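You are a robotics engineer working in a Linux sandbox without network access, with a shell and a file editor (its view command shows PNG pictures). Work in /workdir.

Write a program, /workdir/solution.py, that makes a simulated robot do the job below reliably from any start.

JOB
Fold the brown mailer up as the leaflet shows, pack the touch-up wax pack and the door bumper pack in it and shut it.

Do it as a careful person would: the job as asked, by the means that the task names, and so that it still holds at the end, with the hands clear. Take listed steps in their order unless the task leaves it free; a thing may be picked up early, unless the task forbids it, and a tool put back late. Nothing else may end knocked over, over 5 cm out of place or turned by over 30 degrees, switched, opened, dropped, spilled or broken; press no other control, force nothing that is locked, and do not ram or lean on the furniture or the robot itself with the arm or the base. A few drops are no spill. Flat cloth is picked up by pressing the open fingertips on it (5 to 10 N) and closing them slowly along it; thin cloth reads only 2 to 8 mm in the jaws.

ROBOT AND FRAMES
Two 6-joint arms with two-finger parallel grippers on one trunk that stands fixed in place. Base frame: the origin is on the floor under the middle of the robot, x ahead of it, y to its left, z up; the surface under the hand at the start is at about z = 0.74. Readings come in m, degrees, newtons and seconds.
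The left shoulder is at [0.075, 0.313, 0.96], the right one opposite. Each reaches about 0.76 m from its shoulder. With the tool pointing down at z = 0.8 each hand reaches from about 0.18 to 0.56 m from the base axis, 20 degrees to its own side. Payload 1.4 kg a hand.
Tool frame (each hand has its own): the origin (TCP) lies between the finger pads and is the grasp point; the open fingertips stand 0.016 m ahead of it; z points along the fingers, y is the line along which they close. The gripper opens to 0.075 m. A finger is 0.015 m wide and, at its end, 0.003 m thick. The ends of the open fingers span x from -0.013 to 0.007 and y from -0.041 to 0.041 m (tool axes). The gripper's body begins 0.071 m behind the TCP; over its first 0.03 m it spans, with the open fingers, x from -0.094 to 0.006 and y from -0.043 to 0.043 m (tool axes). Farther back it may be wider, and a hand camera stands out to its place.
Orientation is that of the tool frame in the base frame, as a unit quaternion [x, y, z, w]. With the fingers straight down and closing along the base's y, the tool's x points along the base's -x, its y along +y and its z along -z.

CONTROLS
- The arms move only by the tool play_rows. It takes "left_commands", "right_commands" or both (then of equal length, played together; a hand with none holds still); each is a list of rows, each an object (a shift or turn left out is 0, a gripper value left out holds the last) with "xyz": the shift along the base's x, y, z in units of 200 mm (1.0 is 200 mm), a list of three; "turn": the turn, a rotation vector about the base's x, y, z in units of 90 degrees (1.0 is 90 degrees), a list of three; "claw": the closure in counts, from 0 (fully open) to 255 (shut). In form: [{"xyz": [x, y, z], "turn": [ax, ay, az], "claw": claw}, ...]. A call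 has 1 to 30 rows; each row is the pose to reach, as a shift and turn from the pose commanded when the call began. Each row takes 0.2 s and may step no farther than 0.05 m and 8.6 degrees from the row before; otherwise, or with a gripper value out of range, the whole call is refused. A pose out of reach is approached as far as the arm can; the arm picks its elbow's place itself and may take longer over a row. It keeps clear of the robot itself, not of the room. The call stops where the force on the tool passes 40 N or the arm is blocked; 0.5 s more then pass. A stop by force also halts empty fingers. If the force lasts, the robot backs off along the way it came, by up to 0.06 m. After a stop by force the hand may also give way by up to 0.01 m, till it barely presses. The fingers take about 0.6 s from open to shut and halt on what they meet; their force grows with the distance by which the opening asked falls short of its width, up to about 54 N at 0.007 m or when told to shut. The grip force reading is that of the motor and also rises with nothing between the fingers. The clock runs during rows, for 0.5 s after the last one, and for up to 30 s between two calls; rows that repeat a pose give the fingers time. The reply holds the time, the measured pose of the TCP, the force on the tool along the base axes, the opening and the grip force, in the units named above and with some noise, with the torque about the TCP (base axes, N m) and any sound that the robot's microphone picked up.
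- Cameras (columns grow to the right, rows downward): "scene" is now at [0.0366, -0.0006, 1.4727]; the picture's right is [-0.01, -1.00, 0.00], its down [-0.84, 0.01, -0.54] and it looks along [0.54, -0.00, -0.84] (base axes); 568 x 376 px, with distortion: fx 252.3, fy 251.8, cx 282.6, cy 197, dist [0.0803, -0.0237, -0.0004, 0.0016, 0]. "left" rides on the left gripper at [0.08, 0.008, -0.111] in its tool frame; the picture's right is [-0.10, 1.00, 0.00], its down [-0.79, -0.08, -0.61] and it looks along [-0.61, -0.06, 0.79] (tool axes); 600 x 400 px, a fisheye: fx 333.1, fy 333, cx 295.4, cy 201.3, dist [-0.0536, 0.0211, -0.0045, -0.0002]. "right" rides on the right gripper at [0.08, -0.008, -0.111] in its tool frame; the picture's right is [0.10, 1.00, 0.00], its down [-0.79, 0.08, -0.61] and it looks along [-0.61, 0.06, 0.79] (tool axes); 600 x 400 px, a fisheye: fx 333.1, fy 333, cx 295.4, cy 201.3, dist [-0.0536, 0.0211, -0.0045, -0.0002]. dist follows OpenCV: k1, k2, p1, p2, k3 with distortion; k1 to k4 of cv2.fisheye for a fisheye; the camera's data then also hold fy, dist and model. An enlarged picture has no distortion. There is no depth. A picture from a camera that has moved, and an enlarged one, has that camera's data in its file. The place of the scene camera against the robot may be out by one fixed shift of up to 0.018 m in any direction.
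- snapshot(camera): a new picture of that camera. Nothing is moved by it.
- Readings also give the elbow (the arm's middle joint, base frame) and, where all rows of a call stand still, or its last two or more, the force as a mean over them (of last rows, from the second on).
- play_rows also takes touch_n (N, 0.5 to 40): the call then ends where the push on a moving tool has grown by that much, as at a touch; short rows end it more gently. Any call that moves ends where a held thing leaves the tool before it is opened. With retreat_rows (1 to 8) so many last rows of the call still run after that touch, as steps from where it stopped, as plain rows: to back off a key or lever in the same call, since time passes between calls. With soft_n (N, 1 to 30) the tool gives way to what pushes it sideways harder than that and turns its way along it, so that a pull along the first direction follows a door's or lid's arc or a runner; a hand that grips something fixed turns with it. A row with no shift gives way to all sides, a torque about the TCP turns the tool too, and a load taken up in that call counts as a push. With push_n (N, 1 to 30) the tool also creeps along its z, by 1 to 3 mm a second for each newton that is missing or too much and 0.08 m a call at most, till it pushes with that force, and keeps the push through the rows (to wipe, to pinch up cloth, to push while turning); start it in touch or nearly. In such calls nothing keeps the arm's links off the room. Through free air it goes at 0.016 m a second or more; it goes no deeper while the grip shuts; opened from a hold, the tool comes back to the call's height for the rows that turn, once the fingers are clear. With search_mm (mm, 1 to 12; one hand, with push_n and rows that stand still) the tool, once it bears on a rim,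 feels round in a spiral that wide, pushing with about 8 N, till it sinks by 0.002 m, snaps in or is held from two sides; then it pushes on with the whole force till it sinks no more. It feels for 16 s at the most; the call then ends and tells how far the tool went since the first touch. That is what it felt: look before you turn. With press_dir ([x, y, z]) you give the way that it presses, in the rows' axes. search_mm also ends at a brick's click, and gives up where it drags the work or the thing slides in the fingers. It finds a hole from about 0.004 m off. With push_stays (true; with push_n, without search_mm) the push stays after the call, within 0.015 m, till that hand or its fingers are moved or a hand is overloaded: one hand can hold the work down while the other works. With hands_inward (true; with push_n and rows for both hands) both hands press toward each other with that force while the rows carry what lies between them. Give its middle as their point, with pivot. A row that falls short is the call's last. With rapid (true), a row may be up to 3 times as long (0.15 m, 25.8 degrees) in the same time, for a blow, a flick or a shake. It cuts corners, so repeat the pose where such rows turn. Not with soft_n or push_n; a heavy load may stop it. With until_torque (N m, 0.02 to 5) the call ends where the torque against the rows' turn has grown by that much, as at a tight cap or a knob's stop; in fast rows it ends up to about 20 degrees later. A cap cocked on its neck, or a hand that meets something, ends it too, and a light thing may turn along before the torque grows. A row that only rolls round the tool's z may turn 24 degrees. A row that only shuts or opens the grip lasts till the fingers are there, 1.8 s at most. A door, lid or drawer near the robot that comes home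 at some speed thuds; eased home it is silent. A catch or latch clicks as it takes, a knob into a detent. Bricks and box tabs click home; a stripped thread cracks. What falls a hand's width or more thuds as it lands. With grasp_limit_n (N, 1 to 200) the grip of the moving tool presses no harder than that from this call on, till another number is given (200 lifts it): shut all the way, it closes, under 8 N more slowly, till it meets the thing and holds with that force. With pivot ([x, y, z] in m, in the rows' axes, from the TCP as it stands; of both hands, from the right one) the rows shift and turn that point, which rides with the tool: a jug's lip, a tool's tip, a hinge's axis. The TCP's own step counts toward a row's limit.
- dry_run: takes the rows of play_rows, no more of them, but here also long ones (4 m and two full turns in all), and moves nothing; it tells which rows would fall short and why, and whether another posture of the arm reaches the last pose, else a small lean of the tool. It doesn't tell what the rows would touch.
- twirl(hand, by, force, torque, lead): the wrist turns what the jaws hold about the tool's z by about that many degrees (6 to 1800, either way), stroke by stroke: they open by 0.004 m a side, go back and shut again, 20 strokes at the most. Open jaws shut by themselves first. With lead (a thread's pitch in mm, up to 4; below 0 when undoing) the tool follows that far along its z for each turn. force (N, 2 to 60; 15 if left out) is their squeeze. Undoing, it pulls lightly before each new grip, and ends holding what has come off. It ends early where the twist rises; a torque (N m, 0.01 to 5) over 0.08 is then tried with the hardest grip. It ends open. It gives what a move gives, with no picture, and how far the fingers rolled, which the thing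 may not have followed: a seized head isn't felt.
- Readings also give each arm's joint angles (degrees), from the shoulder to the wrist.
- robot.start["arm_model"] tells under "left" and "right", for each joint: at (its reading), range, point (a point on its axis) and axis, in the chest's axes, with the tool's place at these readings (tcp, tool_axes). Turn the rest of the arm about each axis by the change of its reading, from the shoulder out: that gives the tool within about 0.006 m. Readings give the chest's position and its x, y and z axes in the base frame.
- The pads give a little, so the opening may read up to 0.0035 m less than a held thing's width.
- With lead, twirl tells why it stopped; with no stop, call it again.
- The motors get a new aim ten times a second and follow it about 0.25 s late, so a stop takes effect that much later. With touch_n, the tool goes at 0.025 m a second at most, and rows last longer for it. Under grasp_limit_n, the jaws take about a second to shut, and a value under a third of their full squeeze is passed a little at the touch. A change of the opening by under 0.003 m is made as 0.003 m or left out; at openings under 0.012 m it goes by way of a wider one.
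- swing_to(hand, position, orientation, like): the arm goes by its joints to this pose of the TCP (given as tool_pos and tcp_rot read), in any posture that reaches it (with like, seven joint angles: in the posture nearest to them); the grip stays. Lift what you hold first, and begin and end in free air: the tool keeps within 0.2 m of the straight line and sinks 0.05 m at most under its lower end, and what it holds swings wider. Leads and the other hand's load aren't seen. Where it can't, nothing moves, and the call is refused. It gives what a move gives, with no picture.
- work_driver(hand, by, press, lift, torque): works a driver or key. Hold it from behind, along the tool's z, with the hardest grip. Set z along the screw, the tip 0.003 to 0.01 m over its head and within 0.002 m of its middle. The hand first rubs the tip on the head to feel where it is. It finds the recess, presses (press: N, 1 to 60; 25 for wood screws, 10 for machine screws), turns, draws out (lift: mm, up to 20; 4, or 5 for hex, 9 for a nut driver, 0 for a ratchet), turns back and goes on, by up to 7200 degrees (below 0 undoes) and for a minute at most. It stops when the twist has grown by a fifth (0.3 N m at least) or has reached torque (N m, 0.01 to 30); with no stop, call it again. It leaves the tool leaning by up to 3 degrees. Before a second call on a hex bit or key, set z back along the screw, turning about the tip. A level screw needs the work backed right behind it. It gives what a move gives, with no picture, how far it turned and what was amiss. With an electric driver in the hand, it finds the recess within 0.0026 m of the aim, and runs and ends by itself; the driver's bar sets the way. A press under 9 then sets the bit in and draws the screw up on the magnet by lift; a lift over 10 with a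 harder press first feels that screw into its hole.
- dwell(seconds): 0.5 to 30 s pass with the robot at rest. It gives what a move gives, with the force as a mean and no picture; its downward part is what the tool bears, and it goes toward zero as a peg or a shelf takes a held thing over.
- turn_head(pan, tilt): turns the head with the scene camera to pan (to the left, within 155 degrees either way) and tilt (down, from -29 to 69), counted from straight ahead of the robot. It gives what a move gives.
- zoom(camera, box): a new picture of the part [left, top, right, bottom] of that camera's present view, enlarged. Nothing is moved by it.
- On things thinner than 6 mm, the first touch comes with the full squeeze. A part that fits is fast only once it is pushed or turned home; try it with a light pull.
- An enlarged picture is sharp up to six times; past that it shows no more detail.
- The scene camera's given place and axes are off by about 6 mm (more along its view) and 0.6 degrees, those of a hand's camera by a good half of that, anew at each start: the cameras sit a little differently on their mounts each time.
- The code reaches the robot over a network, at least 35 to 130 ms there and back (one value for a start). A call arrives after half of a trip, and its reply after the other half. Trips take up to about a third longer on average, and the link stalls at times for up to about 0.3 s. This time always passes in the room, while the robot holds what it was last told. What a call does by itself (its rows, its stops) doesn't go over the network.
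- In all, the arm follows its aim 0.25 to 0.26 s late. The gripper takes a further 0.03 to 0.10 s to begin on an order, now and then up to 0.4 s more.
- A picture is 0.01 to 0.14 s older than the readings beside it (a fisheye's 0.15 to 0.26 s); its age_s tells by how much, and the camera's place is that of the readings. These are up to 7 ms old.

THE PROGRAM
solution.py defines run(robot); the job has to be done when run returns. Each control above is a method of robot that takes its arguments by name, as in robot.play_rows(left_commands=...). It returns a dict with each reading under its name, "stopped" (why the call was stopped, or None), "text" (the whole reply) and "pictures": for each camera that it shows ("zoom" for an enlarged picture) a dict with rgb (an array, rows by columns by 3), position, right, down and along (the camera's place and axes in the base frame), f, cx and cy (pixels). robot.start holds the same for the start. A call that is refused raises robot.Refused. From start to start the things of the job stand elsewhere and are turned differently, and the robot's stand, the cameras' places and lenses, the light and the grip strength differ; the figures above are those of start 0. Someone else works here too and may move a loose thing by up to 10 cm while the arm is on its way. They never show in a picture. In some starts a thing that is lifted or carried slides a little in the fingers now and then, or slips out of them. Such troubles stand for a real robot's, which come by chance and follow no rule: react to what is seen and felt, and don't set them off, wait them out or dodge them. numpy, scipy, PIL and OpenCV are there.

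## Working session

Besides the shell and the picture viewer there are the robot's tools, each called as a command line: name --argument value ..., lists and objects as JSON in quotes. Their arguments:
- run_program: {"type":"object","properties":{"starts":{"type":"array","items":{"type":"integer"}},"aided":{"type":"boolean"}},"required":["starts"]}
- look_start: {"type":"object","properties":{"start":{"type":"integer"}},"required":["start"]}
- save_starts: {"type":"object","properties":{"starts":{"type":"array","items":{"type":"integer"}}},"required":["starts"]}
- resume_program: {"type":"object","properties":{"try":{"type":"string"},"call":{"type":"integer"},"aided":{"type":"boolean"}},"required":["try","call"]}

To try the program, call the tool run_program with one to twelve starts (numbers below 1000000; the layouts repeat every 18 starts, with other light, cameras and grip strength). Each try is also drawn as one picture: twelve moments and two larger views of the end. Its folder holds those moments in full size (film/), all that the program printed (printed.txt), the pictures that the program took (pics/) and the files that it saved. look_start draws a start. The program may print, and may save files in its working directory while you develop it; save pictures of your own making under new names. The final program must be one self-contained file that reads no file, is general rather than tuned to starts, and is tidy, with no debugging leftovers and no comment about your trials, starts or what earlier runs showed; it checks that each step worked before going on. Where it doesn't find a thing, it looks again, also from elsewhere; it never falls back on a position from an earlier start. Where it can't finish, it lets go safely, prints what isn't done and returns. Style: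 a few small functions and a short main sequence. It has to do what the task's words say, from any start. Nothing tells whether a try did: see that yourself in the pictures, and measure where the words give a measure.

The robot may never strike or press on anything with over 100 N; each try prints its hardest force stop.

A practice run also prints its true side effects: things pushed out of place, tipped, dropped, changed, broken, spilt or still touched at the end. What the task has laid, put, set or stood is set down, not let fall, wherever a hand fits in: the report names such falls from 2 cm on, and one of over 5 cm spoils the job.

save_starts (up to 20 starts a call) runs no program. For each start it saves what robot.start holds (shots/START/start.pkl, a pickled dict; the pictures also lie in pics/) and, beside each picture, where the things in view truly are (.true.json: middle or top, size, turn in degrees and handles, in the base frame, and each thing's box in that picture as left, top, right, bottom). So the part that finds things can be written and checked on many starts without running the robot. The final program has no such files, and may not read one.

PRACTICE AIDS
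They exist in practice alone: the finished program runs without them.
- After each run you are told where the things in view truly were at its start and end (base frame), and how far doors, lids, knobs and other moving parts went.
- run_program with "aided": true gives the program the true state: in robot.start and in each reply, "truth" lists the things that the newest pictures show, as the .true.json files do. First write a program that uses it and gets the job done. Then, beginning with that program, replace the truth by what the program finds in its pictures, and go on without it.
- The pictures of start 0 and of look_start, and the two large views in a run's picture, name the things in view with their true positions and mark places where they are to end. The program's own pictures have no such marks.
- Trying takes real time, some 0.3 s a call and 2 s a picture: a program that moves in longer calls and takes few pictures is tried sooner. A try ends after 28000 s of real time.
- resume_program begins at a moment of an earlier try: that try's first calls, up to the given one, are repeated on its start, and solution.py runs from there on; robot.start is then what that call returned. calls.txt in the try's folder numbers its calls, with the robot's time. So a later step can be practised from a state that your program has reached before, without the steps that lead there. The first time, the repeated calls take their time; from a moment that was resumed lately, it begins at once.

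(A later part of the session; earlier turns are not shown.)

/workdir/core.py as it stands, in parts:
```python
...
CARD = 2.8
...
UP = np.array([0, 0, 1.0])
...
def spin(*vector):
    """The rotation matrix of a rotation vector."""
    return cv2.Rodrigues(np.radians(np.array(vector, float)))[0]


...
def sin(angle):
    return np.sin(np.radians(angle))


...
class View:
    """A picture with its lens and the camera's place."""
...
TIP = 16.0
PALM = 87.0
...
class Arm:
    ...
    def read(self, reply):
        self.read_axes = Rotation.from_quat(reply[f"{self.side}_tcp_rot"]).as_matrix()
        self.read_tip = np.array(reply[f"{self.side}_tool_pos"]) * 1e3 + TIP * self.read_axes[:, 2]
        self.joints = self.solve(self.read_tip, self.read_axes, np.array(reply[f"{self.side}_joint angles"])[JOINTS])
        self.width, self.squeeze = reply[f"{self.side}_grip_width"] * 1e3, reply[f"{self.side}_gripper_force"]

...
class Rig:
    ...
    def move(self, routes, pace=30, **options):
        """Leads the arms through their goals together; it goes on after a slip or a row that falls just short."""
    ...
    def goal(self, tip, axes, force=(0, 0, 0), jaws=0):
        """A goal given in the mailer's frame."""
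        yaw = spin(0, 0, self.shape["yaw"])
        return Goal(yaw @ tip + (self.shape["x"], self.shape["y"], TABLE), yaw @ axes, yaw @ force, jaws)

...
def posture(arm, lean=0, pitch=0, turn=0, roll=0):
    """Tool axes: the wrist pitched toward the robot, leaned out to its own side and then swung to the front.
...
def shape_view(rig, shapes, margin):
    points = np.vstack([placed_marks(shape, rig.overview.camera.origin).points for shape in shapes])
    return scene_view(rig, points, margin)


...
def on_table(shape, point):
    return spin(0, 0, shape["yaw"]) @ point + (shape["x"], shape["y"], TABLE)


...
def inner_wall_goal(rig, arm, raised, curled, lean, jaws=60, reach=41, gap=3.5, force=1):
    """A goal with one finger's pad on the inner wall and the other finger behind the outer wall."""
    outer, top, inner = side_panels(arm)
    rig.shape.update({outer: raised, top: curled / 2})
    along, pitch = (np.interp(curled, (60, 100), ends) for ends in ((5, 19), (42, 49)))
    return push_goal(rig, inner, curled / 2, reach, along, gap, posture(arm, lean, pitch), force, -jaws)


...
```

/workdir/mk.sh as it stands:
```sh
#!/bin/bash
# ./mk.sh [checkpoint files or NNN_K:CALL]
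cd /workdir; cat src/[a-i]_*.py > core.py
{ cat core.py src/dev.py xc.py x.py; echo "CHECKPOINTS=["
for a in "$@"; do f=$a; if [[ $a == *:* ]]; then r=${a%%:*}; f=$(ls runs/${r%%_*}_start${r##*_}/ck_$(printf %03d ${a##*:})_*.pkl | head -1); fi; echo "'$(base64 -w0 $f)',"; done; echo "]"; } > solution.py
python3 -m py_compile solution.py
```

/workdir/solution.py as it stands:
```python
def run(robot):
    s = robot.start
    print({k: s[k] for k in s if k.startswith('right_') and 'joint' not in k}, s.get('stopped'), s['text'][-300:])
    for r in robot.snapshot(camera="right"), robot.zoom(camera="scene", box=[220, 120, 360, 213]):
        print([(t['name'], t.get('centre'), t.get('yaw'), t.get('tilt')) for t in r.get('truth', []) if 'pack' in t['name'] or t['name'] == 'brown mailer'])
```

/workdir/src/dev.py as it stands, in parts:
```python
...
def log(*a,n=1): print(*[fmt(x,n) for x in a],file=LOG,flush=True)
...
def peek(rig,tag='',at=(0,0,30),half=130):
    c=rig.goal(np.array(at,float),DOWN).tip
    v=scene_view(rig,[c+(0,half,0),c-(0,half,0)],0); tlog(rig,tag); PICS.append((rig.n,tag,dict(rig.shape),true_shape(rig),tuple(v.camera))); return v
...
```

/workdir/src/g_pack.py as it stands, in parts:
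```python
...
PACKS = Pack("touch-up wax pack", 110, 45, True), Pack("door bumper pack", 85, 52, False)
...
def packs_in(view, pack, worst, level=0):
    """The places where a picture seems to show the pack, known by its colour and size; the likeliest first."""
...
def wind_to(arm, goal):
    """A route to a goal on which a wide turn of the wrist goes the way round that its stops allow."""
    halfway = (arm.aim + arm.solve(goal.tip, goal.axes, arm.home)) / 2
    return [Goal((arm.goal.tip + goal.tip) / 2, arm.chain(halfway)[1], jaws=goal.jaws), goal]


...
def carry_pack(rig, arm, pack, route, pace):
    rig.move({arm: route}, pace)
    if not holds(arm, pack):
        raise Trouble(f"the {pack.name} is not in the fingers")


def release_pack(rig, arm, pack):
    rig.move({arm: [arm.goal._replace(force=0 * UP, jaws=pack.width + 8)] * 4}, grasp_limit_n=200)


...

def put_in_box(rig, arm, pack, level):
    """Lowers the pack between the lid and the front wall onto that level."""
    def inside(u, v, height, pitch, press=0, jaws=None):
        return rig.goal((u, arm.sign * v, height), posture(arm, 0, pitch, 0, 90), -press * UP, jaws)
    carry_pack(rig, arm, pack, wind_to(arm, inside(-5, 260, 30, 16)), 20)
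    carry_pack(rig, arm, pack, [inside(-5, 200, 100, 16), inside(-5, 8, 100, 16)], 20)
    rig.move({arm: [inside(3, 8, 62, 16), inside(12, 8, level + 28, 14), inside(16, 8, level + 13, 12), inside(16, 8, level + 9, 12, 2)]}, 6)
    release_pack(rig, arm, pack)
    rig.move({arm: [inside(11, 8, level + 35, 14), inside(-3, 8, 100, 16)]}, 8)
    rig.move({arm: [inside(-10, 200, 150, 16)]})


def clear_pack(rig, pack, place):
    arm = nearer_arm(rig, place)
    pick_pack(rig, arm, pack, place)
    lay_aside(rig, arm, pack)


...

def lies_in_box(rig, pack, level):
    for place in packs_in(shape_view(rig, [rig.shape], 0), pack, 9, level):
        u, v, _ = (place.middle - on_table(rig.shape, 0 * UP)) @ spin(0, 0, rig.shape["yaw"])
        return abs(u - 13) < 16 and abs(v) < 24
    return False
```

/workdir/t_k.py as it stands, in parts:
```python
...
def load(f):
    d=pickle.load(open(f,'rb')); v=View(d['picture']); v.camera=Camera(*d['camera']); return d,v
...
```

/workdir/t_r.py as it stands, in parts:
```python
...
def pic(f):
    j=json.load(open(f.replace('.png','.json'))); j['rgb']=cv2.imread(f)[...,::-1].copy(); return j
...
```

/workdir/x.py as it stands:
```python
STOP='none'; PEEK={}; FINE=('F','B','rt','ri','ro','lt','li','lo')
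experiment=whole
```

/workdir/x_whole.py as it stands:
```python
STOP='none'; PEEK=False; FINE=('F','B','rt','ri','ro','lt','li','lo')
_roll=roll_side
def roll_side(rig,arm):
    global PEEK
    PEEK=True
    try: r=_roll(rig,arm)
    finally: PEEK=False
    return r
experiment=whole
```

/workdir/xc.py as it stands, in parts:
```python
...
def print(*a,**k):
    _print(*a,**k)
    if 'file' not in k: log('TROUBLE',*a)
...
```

resume_program --try "128_start77" --call 422 --aided true

```text
start 77: the program ran to its end; ended at 960 s after 2 calls; force stops 0; side effects: none; picture: runs/130_start77/film.png
truly, at the start (base frame, m): brown mailer middle [0.371, 0.11, 0.741], turned -70.0 degrees; touch-up wax pack middle [0.443, 0.44, 0.749], turned -108.0 degrees; brown mailer inside top [0.375, 0.111, 0.743], turned -70.0 degrees; door bumper pack middle [0.469, -0.278, 0.749], turned -66.0 degrees; brown mailer left front ear middle [0.25, 0.187, 0.741], turned to -0.0 degrees (shut 90.0, open 0.0); brown mailer left outer wall middle [0.328, 0.227, 0.741], turned to -0.0 degrees (shut 90.0, open 0.0); brown mailer left wall top middle [0.316, 0.26, 0.741], turned to 0.0 degrees (shut 90.0, open 0.0); brown mailer front wall middle [0.289, 0.079, 0.741], turned to 0.0 degrees (shut 90.0, open 0.0); brown mailer left inner wall middle [0.304, 0.292, 0.741], turned to 0.0 degrees (shut 90.0, open 0.0); brown mailer left back ear middle [0.413, 0.248, 0.741], turned to 0.0 degrees (shut 90.0, open 0.0); brown mailer back wall middle [0.454, 0.14, 0.741], turned to -0.0 degrees (shut 90.0, open 0.0); brown mailer right front ear middle [0.33, -0.028, 0.741], turned to -0.0 degrees (shut 90.0, open 0.0); brown mailer right outer wall middle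 [0.414, -0.008, 0.741], turned to -0.0 degrees (shut 90.0, open 0.0); brown mailer left lid wing middle [0.499, 0.269, 0.741], turned to 0.0 degrees (shut 90.0, open 0.0); brown mailer lid middle [0.535, 0.17, 0.741], turned to -0.0 degrees (shut 90.0, open 0.0); brown mailer right back ear middle [0.492, 0.032, 0.741], turned to 0.0 degrees (shut 90.0, open 0.0)
truly, at the end (base frame, m): brown mailer middle [0.402, 0.001, 0.741], turned -90.0 degrees; touch-up wax pack middle [0.429, 0.01, 0.752], turned 95.0 degrees; brown mailer inside top [0.406, 0.001, 0.743], turned -90.0 degrees; door bumper pack middle [0.394, -0.01, 0.769], turned 95.0 degrees; brown mailer back wall middle [0.458, 0.001, 0.773], turned to 89.4 degrees (shut 90.0, open 0.0); brown mailer front wall middle [0.345, 0.001, 0.773], turned to 89.4 degrees (shut 90.0, open 0.0); brown mailer right inner wall middle [0.402, -0.086, 0.774], turned to 96.5 degrees (shut 90.0, open 0.0); brown mailer right wall top middle [0.402, -0.089, 0.805], turned to 82.8 degrees (shut 90.0, open 0.0); brown mailer right outer wall middle [0.402, -0.093, 0.773], turned to 89.6 degrees (shut 90.0, open 0.0); brown mailer lid middle [0.456, 0.001, 0.859], turned to 3.5 degrees (shut 90.0, open 0.0); brown mailer left inner wall middle [0.401, 0.087, 0.773], turned to 86.5 degrees (shut 90.0, open 0.0); brown mailer left wall top middle [0.401, 0.091, 0.804], turned to 92.8 degrees (shut 90.0, open 0.0); brown mailer left outer wall middle [0.401, 0.094, 0.773], turned to 89.6 degrees (shut 90.0, open 0.0); brown mailer right lid wing middle [0.453, -0.104, 0.86], turned to 9.6 degrees (shut 90.0, open 0.0); brown mailer left lid wing middle [0.455, 0.106, 0.86], turned to 0.1 degrees (shut 90.0, open 0.0); brown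 mailer tuck flap middle [0.452, 0.001, 0.942], turned to -0.7 degrees (shut 90.0, open 0.0)
truly, parts that move: brown mailer left front ear turns from 90 (shut) to 0 (open) degrees: -0 at the start, -0 to -0 on the way, -0 at the end; brown mailer left outer wall turns from 90 (shut) to 0 (open) degrees: -0 at the start, -0 to 89.6 on the way, 89.6 at the end; brown mailer left wall top turns from 90 (shut) to 0 (open) degrees: 0 at the start, 0 to 92.8 on the way, 92.8 at the end; brown mailer front wall turns from 90 (shut) to 0 (open) degrees: 0 at the start, 0 to 89.4 on the way, 89.4 at the end; brown mailer left inner wall turns from 90 (shut) to 0 (open) degrees: 0 at the start, 0 to 86.5 on the way, 86.5 at the end; brown mailer left back ear turns from 90 (shut) to 0 (open) degrees: 0 at the start, 0 to 89.5 on the way, 89.5 at the end; brown mailer back wall turns from 90 (shut) to 0 (open) degrees: -0 at the start, -0 to 89.4 on the way, 89.4 at the end; brown mailer right front ear turns from 90 (shut) to 0 (open) degrees: -0 at the start, -0 to -0 on the way, -0 at the end
{'right_tool_pos': [0.4051, -0.0081, 0.7823], 'right_tcp_rot': [-0.682, 0.726, -0.055, 0.071], 'right_force': [-1.0, -0.7, 1.5], 'right_mean force': [-1.79, -0.78, 1.29], 'right_ft_torque': [-0.03, 0.0, 0.0], 'right_grip_width': 0.0597, 'right_gripper_force': 0.0, 'right_elbow': [0.214, -0.139, 1.1291]} None 0.1, 0.0, 79.2, 42.8, 96.8, -40.5]
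right_elbow: [0.214, -0.139, 1.1291]
right joints allow a turn about the tool's z of: [160.0, -70.0]
chest position: [0.0, 0.0, 0.9599]
chest axes: [[1.0, 0.0, 0.0], [0.0, 1.0, 0.0], [0.0, 0.0, 1.0]]
head pan, tilt: [-0.1, 62.0]
stops so far: 1, the hardest at 74 N
[('brown mailer', [0.402, 0.001, 0.741], -90.0, 0), ('touch-up wax pack', [0.429, 0.01, 0.752], 95.0, 0), ('door bumper pack', [0.394, -0.01, 0.769], 95.0, 89)]
[('brown mailer', [0.402, 0.001, 0.741], -90.0, 0), ('touch-up wax pack', [0.429, 0.01, 0.752], 95.0, 0), ('door bumper pack', [0.394, -0.01, 0.769], 95.0, 90)]
```

```bash
cd /workdir; grep -H -E "passed its|blocked" runs/1[012]*/log.txt | cut -c1-230; grep -n -B14 -A8 "passed its" runs/127_start72/log.txt | cut -c1-200
```

```text
runs/100_start10/log.txt:157 play_rows stopped in row 10 (right hand): the force on the tool passed its limit at 40 N (the readings are from after the stop); the commanded pose is now the measured one ['stopped in row 10 (right ha
runs/100_start10/log.txt:TROUBLE a move was cut short (stopped in row 10 (right hand): the force on the tool passed its limit at 40 N (the readings are from after the stop); the commanded pose is now the measured one)
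runs/100_start13/log.txt:379 play_rows stopped in row 7 (right hand): the arm was blocked (hand on something outside); the commanded pose is now the measured one ['stopped in row 7 (right hand): the arm was blocked (hand on someth
runs/100_start14/log.txt:156 play_rows stopped in row 10 (right hand): the force on the tool passed its limit at 40 N (the readings are from after the stop); the commanded pose is now the measured one ['stopped in row 10 (right ha
runs/100_start14/log.txt:TROUBLE a move was cut short (stopped in row 10 (right hand): the force on the tool passed its limit at 40 N (the readings are from after the stop); the commanded pose is now the measured one)
runs/100_start14/log.txt:165 play_rows stopped in row 9 (right hand): the force on the tool passed its limit at 40 N (the readings are from after the stop); the commanded pose is now the measured one ['stopped in row 9 (right hand
runs/100_start14/log.txt:TROUBLE a move was cut short (stopped in row 9 (right hand): the force on the tool passed its limit at 40 N (the readings are from after the stop); the commanded pose is now the measured one)
runs/100_start14/log.txt:174 play_rows stopped in row 10 (right hand): the force on the tool passed its limit at 40 N (the readings are from after the stop); the commanded pose is now the measured one ['stopped in row 10 (right ha
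runs/100_start14/log.txt:TROUBLE a move was cut short (stopped in row 10 (right hand): the force on the tool passed its limit at 40 N (the readings are from after the stop); the commanded pose is now the measured one)
runs/100_start14/log.txt:183 play_rows stopped in row 10 (right hand): the force on the tool passed its limit at 40 N (the readings are from after the stop); the commanded pose is now the measured one ['stopped in row 10 (right ha
runs/100_start14/log.txt:TROUBLE a move was cut short (stopped in row 10 (right hand): the force on the tool passed its limit at 40 N (the readings are from after the stop); the commanded pose is now the measured one)
runs/107_start4/log.txt:341 play_rows stopped in row 2 (left hand): the force on the tool passed its limit at 40 N (the readings are from after the stop); the commanded pose is now the measured one ['heard: click, click', 'stopped
runs/107_start9/log.txt:357 play_rows stopped in row 20 (left hand): the force on the tool passed its limit at 52 N (the readings are from after the stop); the commanded pose is now the measured one ['stopped in row 20 (left hand)
runs/108_start11/log.txt:295 play_rows stopped in row 23 (right hand): the force on the tool passed its limit at 41 N (the readings are from after the stop); the commanded pose is now the measured one ['stopped in row 23 (right ha
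runs/108_start17/log.txt:332 play_rows stopped in row 3 (left hand): the force on the tool passed its limit at 40 N (the readings are from after the stop); the commanded pose is now the measured one ['heard: click, click', 'stoppe
runs/108_start2/log.txt:289 play_rows stopped in row 22 (right hand): the force on the tool passed its limit at 40 N (the readings are from after the stop); the commanded pose is now the measured one ['stopped in row 22 (right han
runs/115_start54/log.txt:320 play_rows stopped in row 29 (left hand): the force on the tool passed its limit at 40 N (the readings are from after the stop); the commanded pose is now the measured one ['heard: click, click', 'stopp
runs/115_start56/log.txt:278 play_rows stopped in row 25 (right hand): the force on the tool passed its limit at 45 N (the readings are from after the stop); the commanded pose is now the measured one ['stopped in row 25 (right ha
runs/115_start56/log.txt:387 play_rows stopped in row 28 (left hand): the force on the tool passed its limit at 40 N (the readings are from after the stop); the commanded pose is now the measured one ['heard: click, click', 'stopp
runs/126_start53/log.txt:time: 1021.1 left joints allow a turn about the tool's z of: [120.0, -120.0] right joints allow a turn about the tool's z of: [180.0, -60.0] stops so far: 1, the hardest at 48 N stopped in row 2 (right han
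runs/126_start53/log.txt:443 play_rows stopped in row 2 (right hand): the force on the tool passed its limit at 48 N (the readings are from after the stop); the commanded pose is now the measured one ['stopped in row 2 (right hand
runs/126_start53/log.txt:TROUBLE shut_lid: a move was cut short (stopped in row 2 (right hand): the force on the tool passed its limit at 48 N (the readings are from after the stop); the commanded pose is now the measured one)
runs/127_start66/log.txt:303 play_rows stopped in row 29 (right hand): the force on the tool passed its limit at 44 N (the readings are from after the stop); the commanded pose is now the measured one ['stopped in row 29 (right ha
runs/127_start72/log.txt:321 play_rows stopped in row 30 (left hand): the force on the tool passed its limit at 53 N (the readings are from after the stop); the commanded pose is now the measured one ['stopped in row 30 (left hand
262-307 hold:861 r tip -19.3 -26.0 110.6 err -2.3 -1.0 0.6 rot -0.1 0.1 -0.3 F -5 -4 0 w 0.0 g42
263-308 hold:862 r tip -18.3 -25.2 14.0 err -1.3 -0.2 -0.0 rot -0.1 0.0 -0.1 F 1 0 1 w 0.0 g41
264-309 hold:863 r tip -20.8 -27.8 2.9 err -3.8 -2.8 0.1 rot -0.7 0.4 -0.1 F -1 -2 22 w 0.0 g42
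265-310 enter:950 l tip -35.5 227.0 96.4 err -0.4 -0.5 -1.7 rot 0.2 0.2 0.1 F 1 2 4 w 59.7 g0
266-311 enter:951 l tip 4.0 202.1 60.1 err -1.0 0.2 -1.6 rot 0.1 0.3 -0.3 F -3 1 2 w 59.7 g0
267-312 push_along:927 l tip 3.6 155.3 85.2 err -1.4 -4.3 1.8 rot -0.4 -0.1 -0.7 F 1 1 -4 w 59.7 g0
268-313 push_along:927 l tip 4.3 126.3 89.8 err -0.7 -1.3 -0.3 rot -0.1 0.1 -0.2 F -3 2 -1 w 59.7 g0
269-314 push_along:927 l tip 7.1 106.8 85.4 err 2.1 3.3 -0.8 rot 0.3 -0.0 1.1 F -2 5 2 w 59.7 g0
270-315 push_along:927 l tip 15.0 91.5 79.5 err 4.8 0.7 3.0 rot -0.4 -0.9 0.9 F -1 3 5 w 59.7 g0
271-316 push_along:927 l tip 14.9 85.2 64.6 err -1.6 -0.9 -0.7 rot -0.0 0.5 -0.0 F -2 2 3 w 59.7 g0
272-317 let_go:856 r tip -48.6 -41.0 85.2 err -0.3 -0.2 -2.2 rot 0.1 0.2 0.0 F 4 1 -1 w 0.0 g42
273-318 park:655 r tip -156.9 -412.5 207.3 err -0.6 -0.7 -2.7 rot -0.0 0.1 0.2 F -4 4 -3 w 0.0 g42
274-319 roll_side:1146 l tip 17.9 76.0 39.7 err -1.1 -3.4 0.6 rot -0.4 0.1 -0.5 F -0 0 3 w 37.7 g0
275-320 click_tabs:1126 l tip 20.8 81.3 39.3 err 1.8 -4.5 2.4 rot -1.2 -0.5 -0.3 F -2 4 3 w 30.7 g1
276:321 play_rows stopped in row 30 (left hand): the force on the tool passed its limit at 53 N (the readings are from after the stop); the commanded pose is now the measured one ['stopped in row 30 (
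277-321 click_tabs:1127 l tip 33.1 79.3 29.6 err 0.0 0.0 0.0 rot 0.0 0.0 0.0 F -0 -0 1 w 14.0 g0
278-322 let_go:856 l tip 20.8 83.8 27.0 err -4.3 4.2 -8.7 rot 0.8 1.5 -0.2 F 1 1 -2 w 30.0 g0
279-323 roll_side:1151 l tip 12.5 107.0 47.7 err -6.5 4.6 -8.0 rot 1.3 1.6 -1.1 F -1 -0 4 w 75.0 g0
280-324 roll_side:1152 l tip 14.0 107.5 130.7 err -5.0 5.1 -5.0 rot 0.9 1.5 -1.1 F -1 -1 -4 w 75.0 g0
281-328 SV 429 -11 2 d(+1 -1 +0.6) F=87. B=88. lfe=88. rfe=88. lbe=84/90 rbe=84/90 lo=89. lt=70. li=109. ro=90. rt=80/89 ri=100/90 rw=10. ag 0.21
282-== 328_carry_box
283-329 enter:950 r tip -56.5 -72.1 106.1 err 0.1 -0.9 -0.3 rot -0.2 0.1 -0.2 F -6 -1 -0 w 32.0 g0
284-330 enter:951 r tip -58.8 -24.4 41.7 err -2.2 -2.4 -1.7 rot 0.0 0.5 0.2 F -3 -3 1 w 32.0 g0
```

resume_program --try "128_start77" --call 421 --aided true

```text
start 77: the program ran to its end; ended at 959 s after 2 calls; force stops 0; side effects: care pads is still touched; picture: runs/131_start77/film.png
truly, at the start (base frame, m): brown mailer middle [0.371, 0.11, 0.741], turned -70.0 degrees; touch-up wax pack middle [0.443, 0.44, 0.749], turned -108.0 degrees; brown mailer inside top [0.375, 0.111, 0.743], turned -70.0 degrees; door bumper pack middle [0.469, -0.278, 0.749], turned -66.0 degrees; brown mailer left front ear middle [0.25, 0.187, 0.741], turned to -0.0 degrees (shut 90.0, open 0.0); brown mailer left outer wall middle [0.328, 0.227, 0.741], turned to -0.0 degrees (shut 90.0, open 0.0); brown mailer left wall top middle [0.316, 0.26, 0.741], turned to 0.0 degrees (shut 90.0, open 0.0); brown mailer front wall middle [0.289, 0.079, 0.741], turned to 0.0 degrees (shut 90.0, open 0.0); brown mailer left inner wall middle [0.304, 0.292, 0.741], turned to 0.0 degrees (shut 90.0, open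 0.0); brown mailer left back ear middle [0.413, 0.248, 0.741], turned to 0.0 degrees (shut 90.0, open 0.0); brown mailer back wall middle [0.454, 0.14, 0.741], turned to -0.0 degrees (shut 90.0, open 0.0); brown mailer right front ear middle [0.33, -0.028, 0.741], turned to -0.0 degrees (shut 90.0, open 0.0); brown mailer right outer wall middle [0.414, -0.008, 0.741], turned to -0.0 degrees (shut 90.0, open 0.0); brown mailer left lid wing middle [0.499, 0.269, 0.741], turned to 0.0 degrees (shut 90.0, open 0.0); brown mailer lid middle [0.535, 0.17, 0.741], turned to -0.0 degrees (shut 90.0, open 0.0); brown mailer right back ear middle [0.492, 0.032, 0.741], turned to 0.0 degrees (shut 90.0, open 0.0)
truly, at the end (base frame, m): brown mailer middle [0.399, 0.001, 0.741], turned -90.0 degrees; touch-up wax pack middle [0.41, 0.012, 0.752], turned 90.0 degrees; brown mailer inside top [0.403, 0.001, 0.743], turned -90.0 degrees; door bumper pack middle [0.412, -0.005, 0.775], turned 90.0 degrees; brown mailer back wall middle [0.456, 0.001, 0.773], turned to 89.3 degrees (shut 90.0, open 0.0); brown mailer front wall middle [0.342, 0.002, 0.773], turned to 89.4 degrees (shut 90.0, open 0.0); brown mailer right inner wall middle [0.399, -0.085, 0.774], turned to 96.5 degrees (shut 90.0, open 0.0); brown mailer right wall top middle [0.399, -0.089, 0.805], turned to 82.8 degrees (shut 90.0, open 0.0); brown mailer lid middle [0.454, 0.001, 0.859], turned to 3.4 degrees (shut 90.0, open 0.0); brown mailer right outer wall middle [0.399, -0.092, 0.773], turned to 89.6 degrees (shut 90.0, open 0.0); brown mailer left inner wall middle [0.399, 0.088, 0.773], turned to 86.5 degrees (shut 90.0, open 0.0); brown mailer left wall top middle [0.399, 0.092, 0.804], turned to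 92.8 degrees (shut 90.0, open 0.0); brown mailer left outer wall middle [0.4, 0.095, 0.773], turned to 89.6 degrees (shut 90.0, open 0.0); brown mailer right lid wing middle [0.45, -0.104, 0.86], turned to 9.6 degrees (shut 90.0, open 0.0); brown mailer left lid wing middle [0.454, 0.106, 0.86], turned to 0.1 degrees (shut 90.0, open 0.0); brown mailer tuck flap middle [0.45, 0.001, 0.942], turned to -0.7 degrees (shut 90.0, open 0.0)
truly, parts that move: brown mailer left front ear turns from 90 (shut) to 0 (open) degrees: -0 at the start, -0 to -0 on the way, -0 at the end; brown mailer left outer wall turns from 90 (shut) to 0 (open) degrees: -0 at the start, -0 to 89.6 on the way, 89.6 at the end; brown mailer left wall top turns from 90 (shut) to 0 (open) degrees: 0 at the start, 0 to 92.8 on the way, 92.8 at the end; brown mailer front wall turns from 90 (shut) to 0 (open) degrees: 0 at the start, 0 to 89.4 on the way, 89.4 at the end; brown mailer left inner wall turns from 90 (shut) to 0 (open) degrees: 0 at the start, 0 to 86.5 on the way, 86.5 at the end; brown mailer left back ear turns from 90 (shut) to 0 (open) degrees: 0 at the start, 0 to 0 on the way, 0 at the end; brown mailer back wall turns from 90 (shut) to 0 (open) degrees: -0 at the start, -0 to 89.3 on the way, 89.3 at the end; brown mailer right front ear turns from 90 (shut) to 0 (open) degrees: -0 at the start, -0 to -0 on the way, -0 at the end
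{'right_tool_pos': [0.4061, -0.0067, 0.7856], 'right_tcp_rot': [-0.682, 0.726, -0.055, 0.076], 'right_force': [1.2, 2.3, 6.7], 'right_ft_torque': [0.02, 0.2, -0.02], 'right_grip_width': 0.0509, 'right_gripper_force': 12.3, 'right_elbow': [0.2132, -0.1401, 1.131]} None .2, 42.7, 96.8, -40.5]
right_elbow: [0.2132, -0.1401, 1.131]
right joints allow a turn about the tool's z of: [160.0, -70.0]
chest position: [-0.0001, 0.0, 0.9599]
chest axes: [[1.0, 0.0, 0.0001], [0.0, 1.0, 0.0], [-0.0001, 0.0, 1.0]]
head pan, tilt: [-0.1, 62.0]
stops so far: 1, the hardest at 74 N
[('brown mailer', [0.399, 0.001, 0.741], -90.0, 0), ('touch-up wax pack', [0.41, 0.012, 0.752], 90.0, 0), ('door bumper pack', [0.412, -0.005, 0.775], 90.0, 12)]
[('brown mailer', [0.399, 0.001, 0.741], -90.0, 0), ('touch-up wax pack', [0.41, 0.012, 0.752], 90.0, 0), ('door bumper pack', [0.412, -0.005, 0.775], 90.0, 12)]
```

```bash
cd /workdir; cp core.py solution.py
for r in 127_start66 115_start56 115_start54 108_start11 108_start2 107_start9 108_start17; do echo "## $r"; grep -B3 -A2 "passed its" runs/$r/log.txt | cut -c1-150; done
```

```text
## 127_start66
300 press_ears:1093 l tip 2.4 78.2 58.3 err -0.3 0.6 3.3 rot -0.6 -0.3 0.1 F -2 1 18 w 33.0 g0
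301 roll_side:1146 r tip 18.1 -78.9 38.3 err -0.9 0.4 -0.8 rot 0.0 0.3 0.3 F -0 -0 1 w 38.0 g0
302 click_tabs:1126 r tip 19.4 -84.4 37.1 err 0.4 1.4 0.1 rot 0.4 -0.0 -0.2 F -2 -4 0 w 32.1 g1
303 play_rows stopped in row 29 (right hand): the force on the tool passed its limit at 44 N (the readings are from after the stop); the commanded pos
303 click_tabs:1127 r tip 30.5 -89.1 28.3 err 0.0 0.0 0.0 rot 0.0 0.0 0.0 F -0 0 1 w 14.1 g1
304 let_go:856 r tip 19.4 -90.6 29.1 err -3.2 -1.5 -5.3 rot -0.3 1.1 0.1 F 3 3 -2 w 30.0 g0
## 115_start56
275 press_ears:1093 l tip -0.5 78.1 58.0 err -3.2 1.1 3.0 rot -0.5 0.1 -0.4 F 1 1 17 w 33.8 g0
276 roll_side:1146 r tip 18.5 -76.7 39.7 err -0.5 2.6 0.6 rot 0.9 -0.2 0.5 F -2 -3 3 w 36.4 g0
277 click_tabs:1126 r tip 20.0 -83.2 38.0 err 1.0 2.6 1.0 rot 0.9 -0.5 0.2 F -3 -3 3 w 31.3 g1
278 play_rows stopped in row 25 (right hand): the force on the tool passed its limit at 45 N (the readings are from after the stop); the commanded pos
278 click_tabs:1127 r tip 28.4 -88.6 26.3 err 0.0 0.0 0.0 rot 0.0 0.0 0.0 F -0 1 -0 w 13.8 g0
279 let_go:856 r tip 17.4 -89.3 28.8 err -3.2 -0.7 -3.8 rot -0.1 0.6 0.3 F 5 2 -4 w 29.9 g0
--
384 park:655 r tip -112.4 -425.0 208.1 err -0.6 0.7 -1.9 rot 0.1 0.2 -0.2 F -6 4 -2 w 0.0 g0
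385 roll_side:1146 l tip 16.6 77.1 37.8 err -2.4 -2.3 -1.4 rot -0.3 0.4 -0.3 F -1 2 5 w 38.2 g1
386 click_tabs:1126 l tip 20.5 83.0 38.0 err 1.5 -2.8 1.0 rot -0.6 -0.2 0.2 F -1 1 0 w 30.8 g2
387 play_rows stopped in row 28 (left hand): the force on the tool passed its limit at 40 N (the readings are from after the stop); the commanded pose
387 click_tabs:1127 l tip 29.3 83.8 27.4 err 0.0 0.0 0.0 rot 0.0 0.0 0.0 F -0 0 0 w 13.3 g0
388 let_go:856 l tip 16.2 87.7 26.4 err -5.3 3.7 -7.2 rot 0.6 1.5 -0.1 F 4 -1 -3 w 30.2 g0
## 115_start54
317 park:655 r tip -116.2 -428.2 209.6 err -1.1 -0.2 -0.4 rot 0.0 0.2 -0.1 F -3 2 -2 w 0.0 g42
318 roll_side:1146 l tip 18.0 75.6 39.6 err -1.0 -3.8 0.5 rot -0.9 0.2 -0.8 F -3 3 4 w 36.6 g0
319 click_tabs:1126 l tip 20.8 81.0 39.1 err 1.8 -4.8 2.1 rot -1.4 -0.1 -0.3 F -1 3 1 w 32.4 g1
320 play_rows stopped in row 29 (left hand): the force on the tool passed its limit at 40 N (the readings are from after the stop); the commanded pose
320 click_tabs:1127 l tip 32.0 82.9 26.6 err 0.0 0.0 0.0 rot 0.0 0.0 0.0 F 0 0 1 w 14.1 g0
321 let_go:856 l tip 17.9 87.7 25.5 err -6.3 4.6 -7.3 rot 1.1 1.8 -0.1 F 3 -1 -1 w 30.1 g0
## 108_start11
291  TRUE 421 13 -1  F=88.3 B=88.4 lfe=84 rfe=90 lbe=88 rbe=90 ro=90.4 rt=67.5 ri=14.5 L=3 rw=9
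292 rolled r tip 18.5 -77.0 39.5 err -0.5 2.4 0.4 rot 0.7 0.4 0.4 F -2 -3 3 w 37.2
293  TRUE 421 13 -1  F=88.3 B=88.4 lfe=84 rfe=90 lbe=88 rbe=90 ro=90.4 rt=99.4 ri=39.4 L=3 rw=9
295 play_rows stopped in row 23 (right hand): the force on the tool passed its limit at 41 N (the readings are from after the stop); the commanded pos
298 unrolled TRUE 424 9 1  F=87.1 B=86.9 lfe=84 rfe=90 lbe=79 rbe=90 ro=89.9 rt=69.5 ri=109.1 L=4 rw=9
304 SV 412 -5 -2 d(-1 +0 -0.8) F=87. B=89. lfe=89/84 rfe=88. lbe=85 rbe=89. ro=90. rt=70. ri=109. L=3. rw=9. ag 0.22
## 108_start2
285  TRUE 418 -14 -3  F=84.3 B=90.0 lfe=85 rfe=90 lbe=88 rbe=90 ro=90.4 rt=58.2 ri=20.5 rw=8
286 rolled r tip 18.9 -76.5 38.5 err -0.1 2.8 -0.6 rot 0.3 0.0 0.2 F -2 -2 3 w 35.6
287  TRUE 418 -14 -3  F=84.3 B=89.8 lfe=85 rfe=90 lbe=88 rbe=90 ro=90.2 rt=93.0 ri=47.5 rw=8
289 play_rows stopped in row 22 (right hand): the force on the tool passed its limit at 40 N (the readings are from after the stop); the commanded pos
292 unrolled TRUE 420 -19 -1  F=84.2 B=89.7 lfe=84 rfe=90 lbe=82 rbe=90 ro=89.6 rt=69.9 ri=106.0 rw=8
298 SV 414 -6 0 d(+1 +1 -0.4) F=84. B=91. lfe=89/75 rfe=87. lbe=88/73 rbe=84/90 ro=90. rt=69. ri=108. L=-1. rw=9. ag 0.18
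## 107_start9
353 rolled l tip 17.3 77.8 39.0 err -1.7 -1.6 -0.1 rot -0.5 0.4 -0.3 F -2 2 4 w 37.5
354  TRUE 412 -16 -5  F=90.7 B=88.0 lfe=90 rfe=90 lbe=90 lo=90.4 lt=99.0 li=41.1 ro=89.6 rt=88.3 ri=91.1 L=3
356 play_rows stopped in row 11 (left hand): the held thing left the tool; the commanded pose is now the measured one ['stopped in row 11 (left hand):
357 play_rows stopped in row 20 (left hand): the force on the tool passed its limit at 52 N (the readings are from after the stop); the commanded pose
360 unrolled TRUE 423 -22 -5  F=90.7 B=87.7 lfe=90 rfe=90 lbe=90 rbe=90 lo=89.6 lt=70.6 li=104.6 ro=89.6 rt=88.3 ri=91.1 L=3
365 SV 419 -4 -2 d(-1 +1 +0.7) F=90. B=88. lfe=88. rfe=87. lbe=87. rbe=85/90 lo=89. lt=69. li=109/105 ro=90. rt=80/88 ri=100/91 L=2. rw=13. ag 0.15
## 108_start17
329  TRUE 433 -16 -1  F=88.0 B=87.9 lfe=90 lbe=90 rbe=90 lo=89.5 lt=71.8 li=102.5 rt=86.5 ri=92.8 L=2
330 (17, 0, 9) g57 l tip 29.5 79.5 28.3 err 3.5 -16.9 3.3 rot -6.0 -1.1 0.3 F -5 6 18 w 8.9
331  TRUE 436 -18 -1  F=87.3 B=87.2 lfe=90 lbe=90 rbe=90 lo=90.4 lt=72.8 li=107.3 rt=86.5 ri=92.8 L=2
332 play_rows stopped in row 3 (left hand): the force on the tool passed its limit at 40 N (the readings are from after the stop); the commanded pose 
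338 SV 426 -11 -0 d(-1 -0 +0.8) F=89. B=88. lfe=90. rfe=87. lbe=85/90 rbe=87. lo=90. lt=80/93 li=100/87 ro=90. rt=80/86 ri=100/93 L=3. rw=11. ag 0.22
== 338_carry_box
```

```bash
cd /workdir; python3 - <<'E'
p='src/g_pack.py'; s=open(p).read()
a=s.index('def put_in_box'); b=s.index('def clear_pack')
print(s[a:b])
s=s[:a]+'''def put_in_box(rig, arm, pack, level):
    """Lowers the pack between the lid and the front wall onto that level; its low edge lands well on the pack below."""
    def inside(u, v, height, pitch, press=0):
        return rig.goal((u, arm.sign * v, height), posture(arm, 0, pitch, 0, 90), -press * UP, None)
    u = 17 if level > CARD else 9
    carry_pack(rig, arm, pack, wind_to(arm, inside(-5, 260, 30, 16)), 20)
    carry_pack(rig, arm, pack, [inside(-5, 200, 100, 16), inside(-5, 8, 100, 16)], 20)
    lowering = [inside(3, 8, 62, 16), inside(u - 3, 8, level + 28, 14), inside(u, 8, level + 15, 12), inside(u, 8, level + 11, 12, 1)]
    rig.move({arm: lowering}, 6)
    release_pack(rig, arm, pack)
    rig.move({arm: [inside(u - 5, 8, level + 35, 14), inside(-3, 8, 100, 16)]}, 8)
    rig.move({arm: [inside(-10, 200, 150, 16)]})


'''+s[b:]
a=s.index('def lies_in_box')
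s=s[:a]+'''def lies_in_box(rig, pack, level):
    """Whether the pack shows between the walls, flat or not."""
    places = packs_in(shape_view(rig, [rig.shape], 0), pack, 25, level)
    spots = [(place.middle - on_table(rig.shape, 0 * UP)) @ spin(0, 0, rig.shape["yaw"]) for place in places]
    return any(abs(u) < 50 and abs(v) < 70 for u, v, _ in spots)
'''
open(p,'w').write(s)
E
./mk.sh; ls runs/127_start72/ck_*roll*; cat > t_ac.py <<'E'
from t_k import *
import glob
# false positives / detection of the tolerant in-box check on all survey pictures of the box before and after packing
for r in sorted(glob.glob('runs/127_*')+glob.glob('runs/115_*')):
    cks=sorted(glob.glob(r+'/ck_*stow_pack*'))
    if not cks: continue
    n0=int(cks[0].split('ck_')[1][:3]); ws=sorted(glob.glob(r+'/ck_*fold_wing*')); n1=int(ws[0].split('ck_')[1][:3]) if ws else 999
    s=''
    for f in sorted(glob.glob(r+'/sv_*')):
        n=int(f[-7:-4])
        if n0<=n<=n1:
            d,v=load(f); s+=' | %d'%n
            for l,p in enumerate(PACKS):
                for x in packs_in(v,p,25,CARD+18*l):
                    u=(x.middle-on_table(d['shape'],0*UP))@spin(0,0,d['shape']['yaw'])
                    if abs(u[0])<50 and abs(u[1])<70: s+=' %s(%.0f,%.0f,m%.0f)'%(p.name[0],u[0],u[1],x.misfit)
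    print(r[5:],s)
v=View(pic('runs/128_start77/pics/481_zoom.png')); print(packs_in(v,PACKS[1],25,21))
E
python3 t_ac.py
```

```text
def put_in_box(rig, arm, pack, level):
    """Lowers the pack between the lid and the front wall onto that level."""
    def inside(u, v, height, pitch, press=0, jaws=None):
        return rig.goal((u, arm.sign * v, height), posture(arm, 0, pitch, 0, 90), -press * UP, jaws)
    carry_pack(rig, arm, pack, wind_to(arm, inside(-5, 260, 30, 16)), 20)
    carry_pack(rig, arm, pack, [inside(-5, 200, 100, 16), inside(-5, 8, 100, 16)], 20)
    rig.move({arm: [inside(3, 8, 62, 16), inside(12, 8, level + 28, 14), inside(16, 8, level + 13, 12), inside(16, 8, level + 9, 12, 2)]}, 6)
    release_pack(rig, arm, pack)
    rig.move({arm: [inside(11, 8, level + 35, 14), inside(-3, 8, 100, 16)]}, 8)
    rig.move({arm: [inside(-10, 200, 150, 16)]})



runs/127_start72/ck_252_roll_side_r.pkl
runs/127_start72/ck_306_roll_side_l.pkl
runs/127_start72/ck_335_roll_side_l.pkl
115_start40  | 343 | 360 t(9,6,m3) | 379 t(2,29,m19) d(7,-10,m1)
115_start43  | 358 | 375 t(7,6,m3) | 394 t(-1,13,m11) d(8,-9,m1)
115_start44  | 347 | 364 t(7,7,m3) | 384 t(-2,15,m11) d(6,-6,m1)
115_start45  | 366 | 383 t(7,8,m3) | 402 t(-2,15,m11) d(6,-10,m1)
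115_start46  | 356 | 373 t(6,8,m2) | 392 d(2,-7,m1)
115_start47  | 353 | 370 t(5,6,m3) | 389 t(0,34,m23) d(7,-10,m2)
115_start49  | 366 | 383 t(6,7,m3) | 402 t(-3,14,m10) d(8,-10,m1)
115_start51  | 351 | 368 t(7,7,m4) | 387 t(-1,14,m11) d(5,-7,m2)
115_start52  | 356 | 373 t(6,5,m3) | 392 t(-2,13,m11) d(6,-7,m1)
115_start53  | 327 | 344 t(6,7,m3) | 363 t(-2,15,m11) d(7,-8,m2)
115_start54  | 333 | 347 | 365 t(9,7,m3) | 384 d(5,-8,m1)
115_start56  | 400 | 417 t(7,5,m3) | 436 t(-1,12,m11) d(6,-8,m2)
127_start57  | 351 | 369 | 387 t(16,5,m3) | 406 t(7,13,m11) d(15,-9,m1)
127_start59  | 360 | 377 t(14,7,m3) | 398 t(14,7,m3) | 419 t(14,7,m3) | 440 t(14,7,m3) | 461 t(14,7,m3)
127_start60  | 351 | 368 t(10,7,m3) | 384 t(11,7,m3) | 403 t(2,14,m10) d(12,-8,m2)
127_start61  | 341 | 358 t(13,7,m3) | 377 t(6,15,m11) d(13,-8,m2)
127_start63  | 345 | 362 t(14,6,m3) | 381 t(5,14,m11) d(13,-11,m1)
127_start64  | 356 | 373 t(13,11,m3) | 392 t(5,18,m10) d(12,-7,m2)
127_start66  | 388 | 405 t(14,8,m2) | 425 d(11,-6,m1)
127_start69  | 351 | 368 t(13,10,m2) | 387 t(5,17,m11) d(13,-7,m2)
127_start71  | 336 | 353 t(12,6,m2) | 372 t(3,12,m10) d(13,-8,m1)
127_start72  | 364 | 381 t(14,7,m3) | 400 t(6,14,m11) d(12,-5,m1)
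127_start73  | 355 | 372 t(14,8,m3) | 391 t(5,16,m11) d(12,-5,m1)
[Place(middle=array([393.6,  -7.5, 770. ]), yaw=98, misfit=np.float64(13.095315630844286))]
```

```bash
cd /workdir; cp x.py x_whole.py; cat > st.py <<'E'
# st.py RUN_K CALL: checkpoint at any play_rows call, from the checkpoint before it and rec.pkl
import sys,glob,pickle
from core import *
r,n=sys.argv[1],int(sys.argv[2]); D='runs/%s_start%s/'%tuple(r.split('_'))
ck=[f for f in sorted(glob.glob(D+'ck_*')) if int(f.split('ck_')[1][:3])<=n and 'mid' not in f][-1]
d=pickle.load(open(ck,'rb')); REC,_=pickle.load(open(D+'rec.pkl','rb'))
for e in REC:
    if d['n']<e['n']<=n:
        d['last']=e['r']
        for a in d['arms']:
            if a['side'] in e['arms']:
                s=e['arms'][a['side']]; a.update(joints=s['q'],aim=s['aim'],drift=s['drift'],command=s['cmd'],goal=s['goal'])
                if s['goal'][3] is not None: a['jaws']=s['goal'][3]
for a in d['arms']:
    R=Rotation.from_quat(d['last'][a['side']+'_tcp_rot']).as_matrix(); a['read_axes']=R; a['read_tip']=np.array(d['last'][a['side']+'_tool_pos'])*1e3+TIP*R[:,2]
d['n']=n; pickle.dump(d,open(D+'ck_%03d_mid.pkl'%n,'wb')); print(ck,d['last']['time'])
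E
python3 st.py 127_72 320; python3 - <<'E'
s=open('/workdir/x_whole.py').read()
s+='''
def probe(rig):
    arm=rig.left; NOW[0]='probe'
    def astride(height, press, jaws, twist=0):
        tip = 26, arm.sign * (89.5 + 44 * sin(twist)), height
        return rig.goal(tip, posture(arm, -twist, 50), -press * UP, jaws)._replace(lever=PALM)
    closing = [inner_wall_goal(rig, arm, 90, *stage, 2, 0) for stage in ((156, -11, 32, 36), (170, -6, 17, 35))]
    with suppress(Trouble): rig.move({arm: [closing[1], astride(31, 0, 13), astride(20, 11, 14)]}, 2)
    log(rig.last)
    peek(rig,'end',(0,80,40),90)
experiment=probe
'''
open('/workdir/x.py','w').write(s)
E
./mk.sh 127_72:320; sed -n 318,323p runs/127_start72/calls.txt
```

```text
runs/127_start72/ck_306_roll_side_l.pkl 728.4
318 722.1 s play_rows
319 726.1 s play_rows
320 728.4 s play_rows
321 735.4 s play_rows
322 737.0 s play_rows
323 740.6 s play_rows
```

resume_program --try "127_start72" --call 320 --aided true

```text
start 72: the program ran to its end; ended at 736 s after 2 calls; force stops 0; side effects: care box left roll is still touched; picture: runs/132_start72/film.png
truly, at the start (base frame, m): brown mailer middle [0.442, 0.086, 0.741], turned -133.0 degrees; touch-up wax pack middle [0.494, 0.355, 0.749], turned 70.0 degrees; brown mailer inside top [0.445, 0.084, 0.743], turned -133.0 degrees; door bumper pack middle [0.508, -0.324, 0.749], turned -72.0 degrees; cabinet hinge carton middle [0.42, 0.83, 0.832], turned 180.0 degrees; black bar pull middle [0.581, 0.75, 0.825], turned -95.0 degrees; brown mailer left front ear middle [0.458, 0.229, 0.741], turned to -0.0 degrees (shut 90.0, open 0.0); cabinet face frame middle [0.082, 0.892, 0.834], turned -177.0 degrees
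truly, at the end (base frame, m): brown mailer middle [0.435, -0.017, 0.741], turned -89.0 degrees; touch-up wax pack middle [0.494, 0.355, 0.749], turned 70.0 degrees; brown mailer inside top [0.439, -0.017, 0.743], turned -89.0 degrees; door bumper pack middle [0.508, -0.324, 0.749], turned -72.0 degrees; brown mailer left outer wall middle [0.433, 0.077, 0.773], turned to 89.9 degrees (shut 90.0, open 0.0); brown mailer left inner wall middle [0.433, 0.069, 0.776], turned to 108.9 degrees (shut 90.0, open 0.0); brown mailer left back ear middle [0.466, 0.074, 0.773], turned to 89.5 degrees (shut 90.0, open 0.0); brown mailer left wall top middle [0.433, 0.073, 0.806], turned to 69.8 degrees (shut 90.0, open 0.0); brown mailer left front ear middle [0.402, 0.073, 0.771], turned to 89.5 degrees (shut 90.0, open 0.0); brown mailer left lid wing middle [0.495, 0.09, 0.86], turned to 0.1 degrees (shut 90.0, open 0.0); brown mailer back wall middle [0.493, -0.015, 0.773], turned to 87.2 degrees (shut 90.0, open 0.0); brown mailer front wall middle [0.379, -0.018, 0.773], turned to 91.1 degrees (shut 90.0, open 0.0); brown mailer lid middle [0.497, -0.015, 0.859], turned to 0.1 degrees (shut 90.0, open 0.0); brown mailer right inner wall middle [0.437, -0.103, 0.774], turned to 90.4 degrees (shut 90.0, open 0.0); brown mailer right back ear middle [0.47, -0.106, 0.773], turned to 89.5 degrees (shut 90.0, open 0.0); brown mailer right wall top middle [0.437, -0.107, 0.805], turned to 88.9 degrees (shut 90.0, open 0.0)
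truly, parts that move: brown mailer left front ear turns from 90 (shut) to 0 (open) degrees: -0 at the start, -12.2 to 148.6 on the way, 89.5 at the end; brown mailer front wall turns from 90 (shut) to 0 (open) degrees: 0 at the start, 0 to 140.8 on the way, 91.1 at the end; brown mailer left outer wall turns from 90 (shut) to 0 (open) degrees: -0 at the start, -0.2 to 90.4 on the way, 89.9 at the end; brown mailer left wall top turns from 90 (shut) to 0 (open) degrees: 0 at the start, -0.1 to 98.9 on the way, 69.8 at the end; brown mailer left inner wall turns from 90 (shut) to 0 (open) degrees: 0 at the start, 0 to 108.9 on the way, 108.9 at the end; brown mailer right front ear turns from 90 (shut) to 0 (open) degrees: -0 at the start, -12.2 to 147.5 on the way, 89.5 at the end; brown mailer right inner wall turns from 90 (shut) to 0 (open) degrees: 0 at the start, 0 to 109.5 on the way, 90.4 at the end; brown mailer right lid wing turns from 90 (shut) to 0 (open) degrees: 0 at the start, -0.9 to 57 on the way, 8.6 at the end
```

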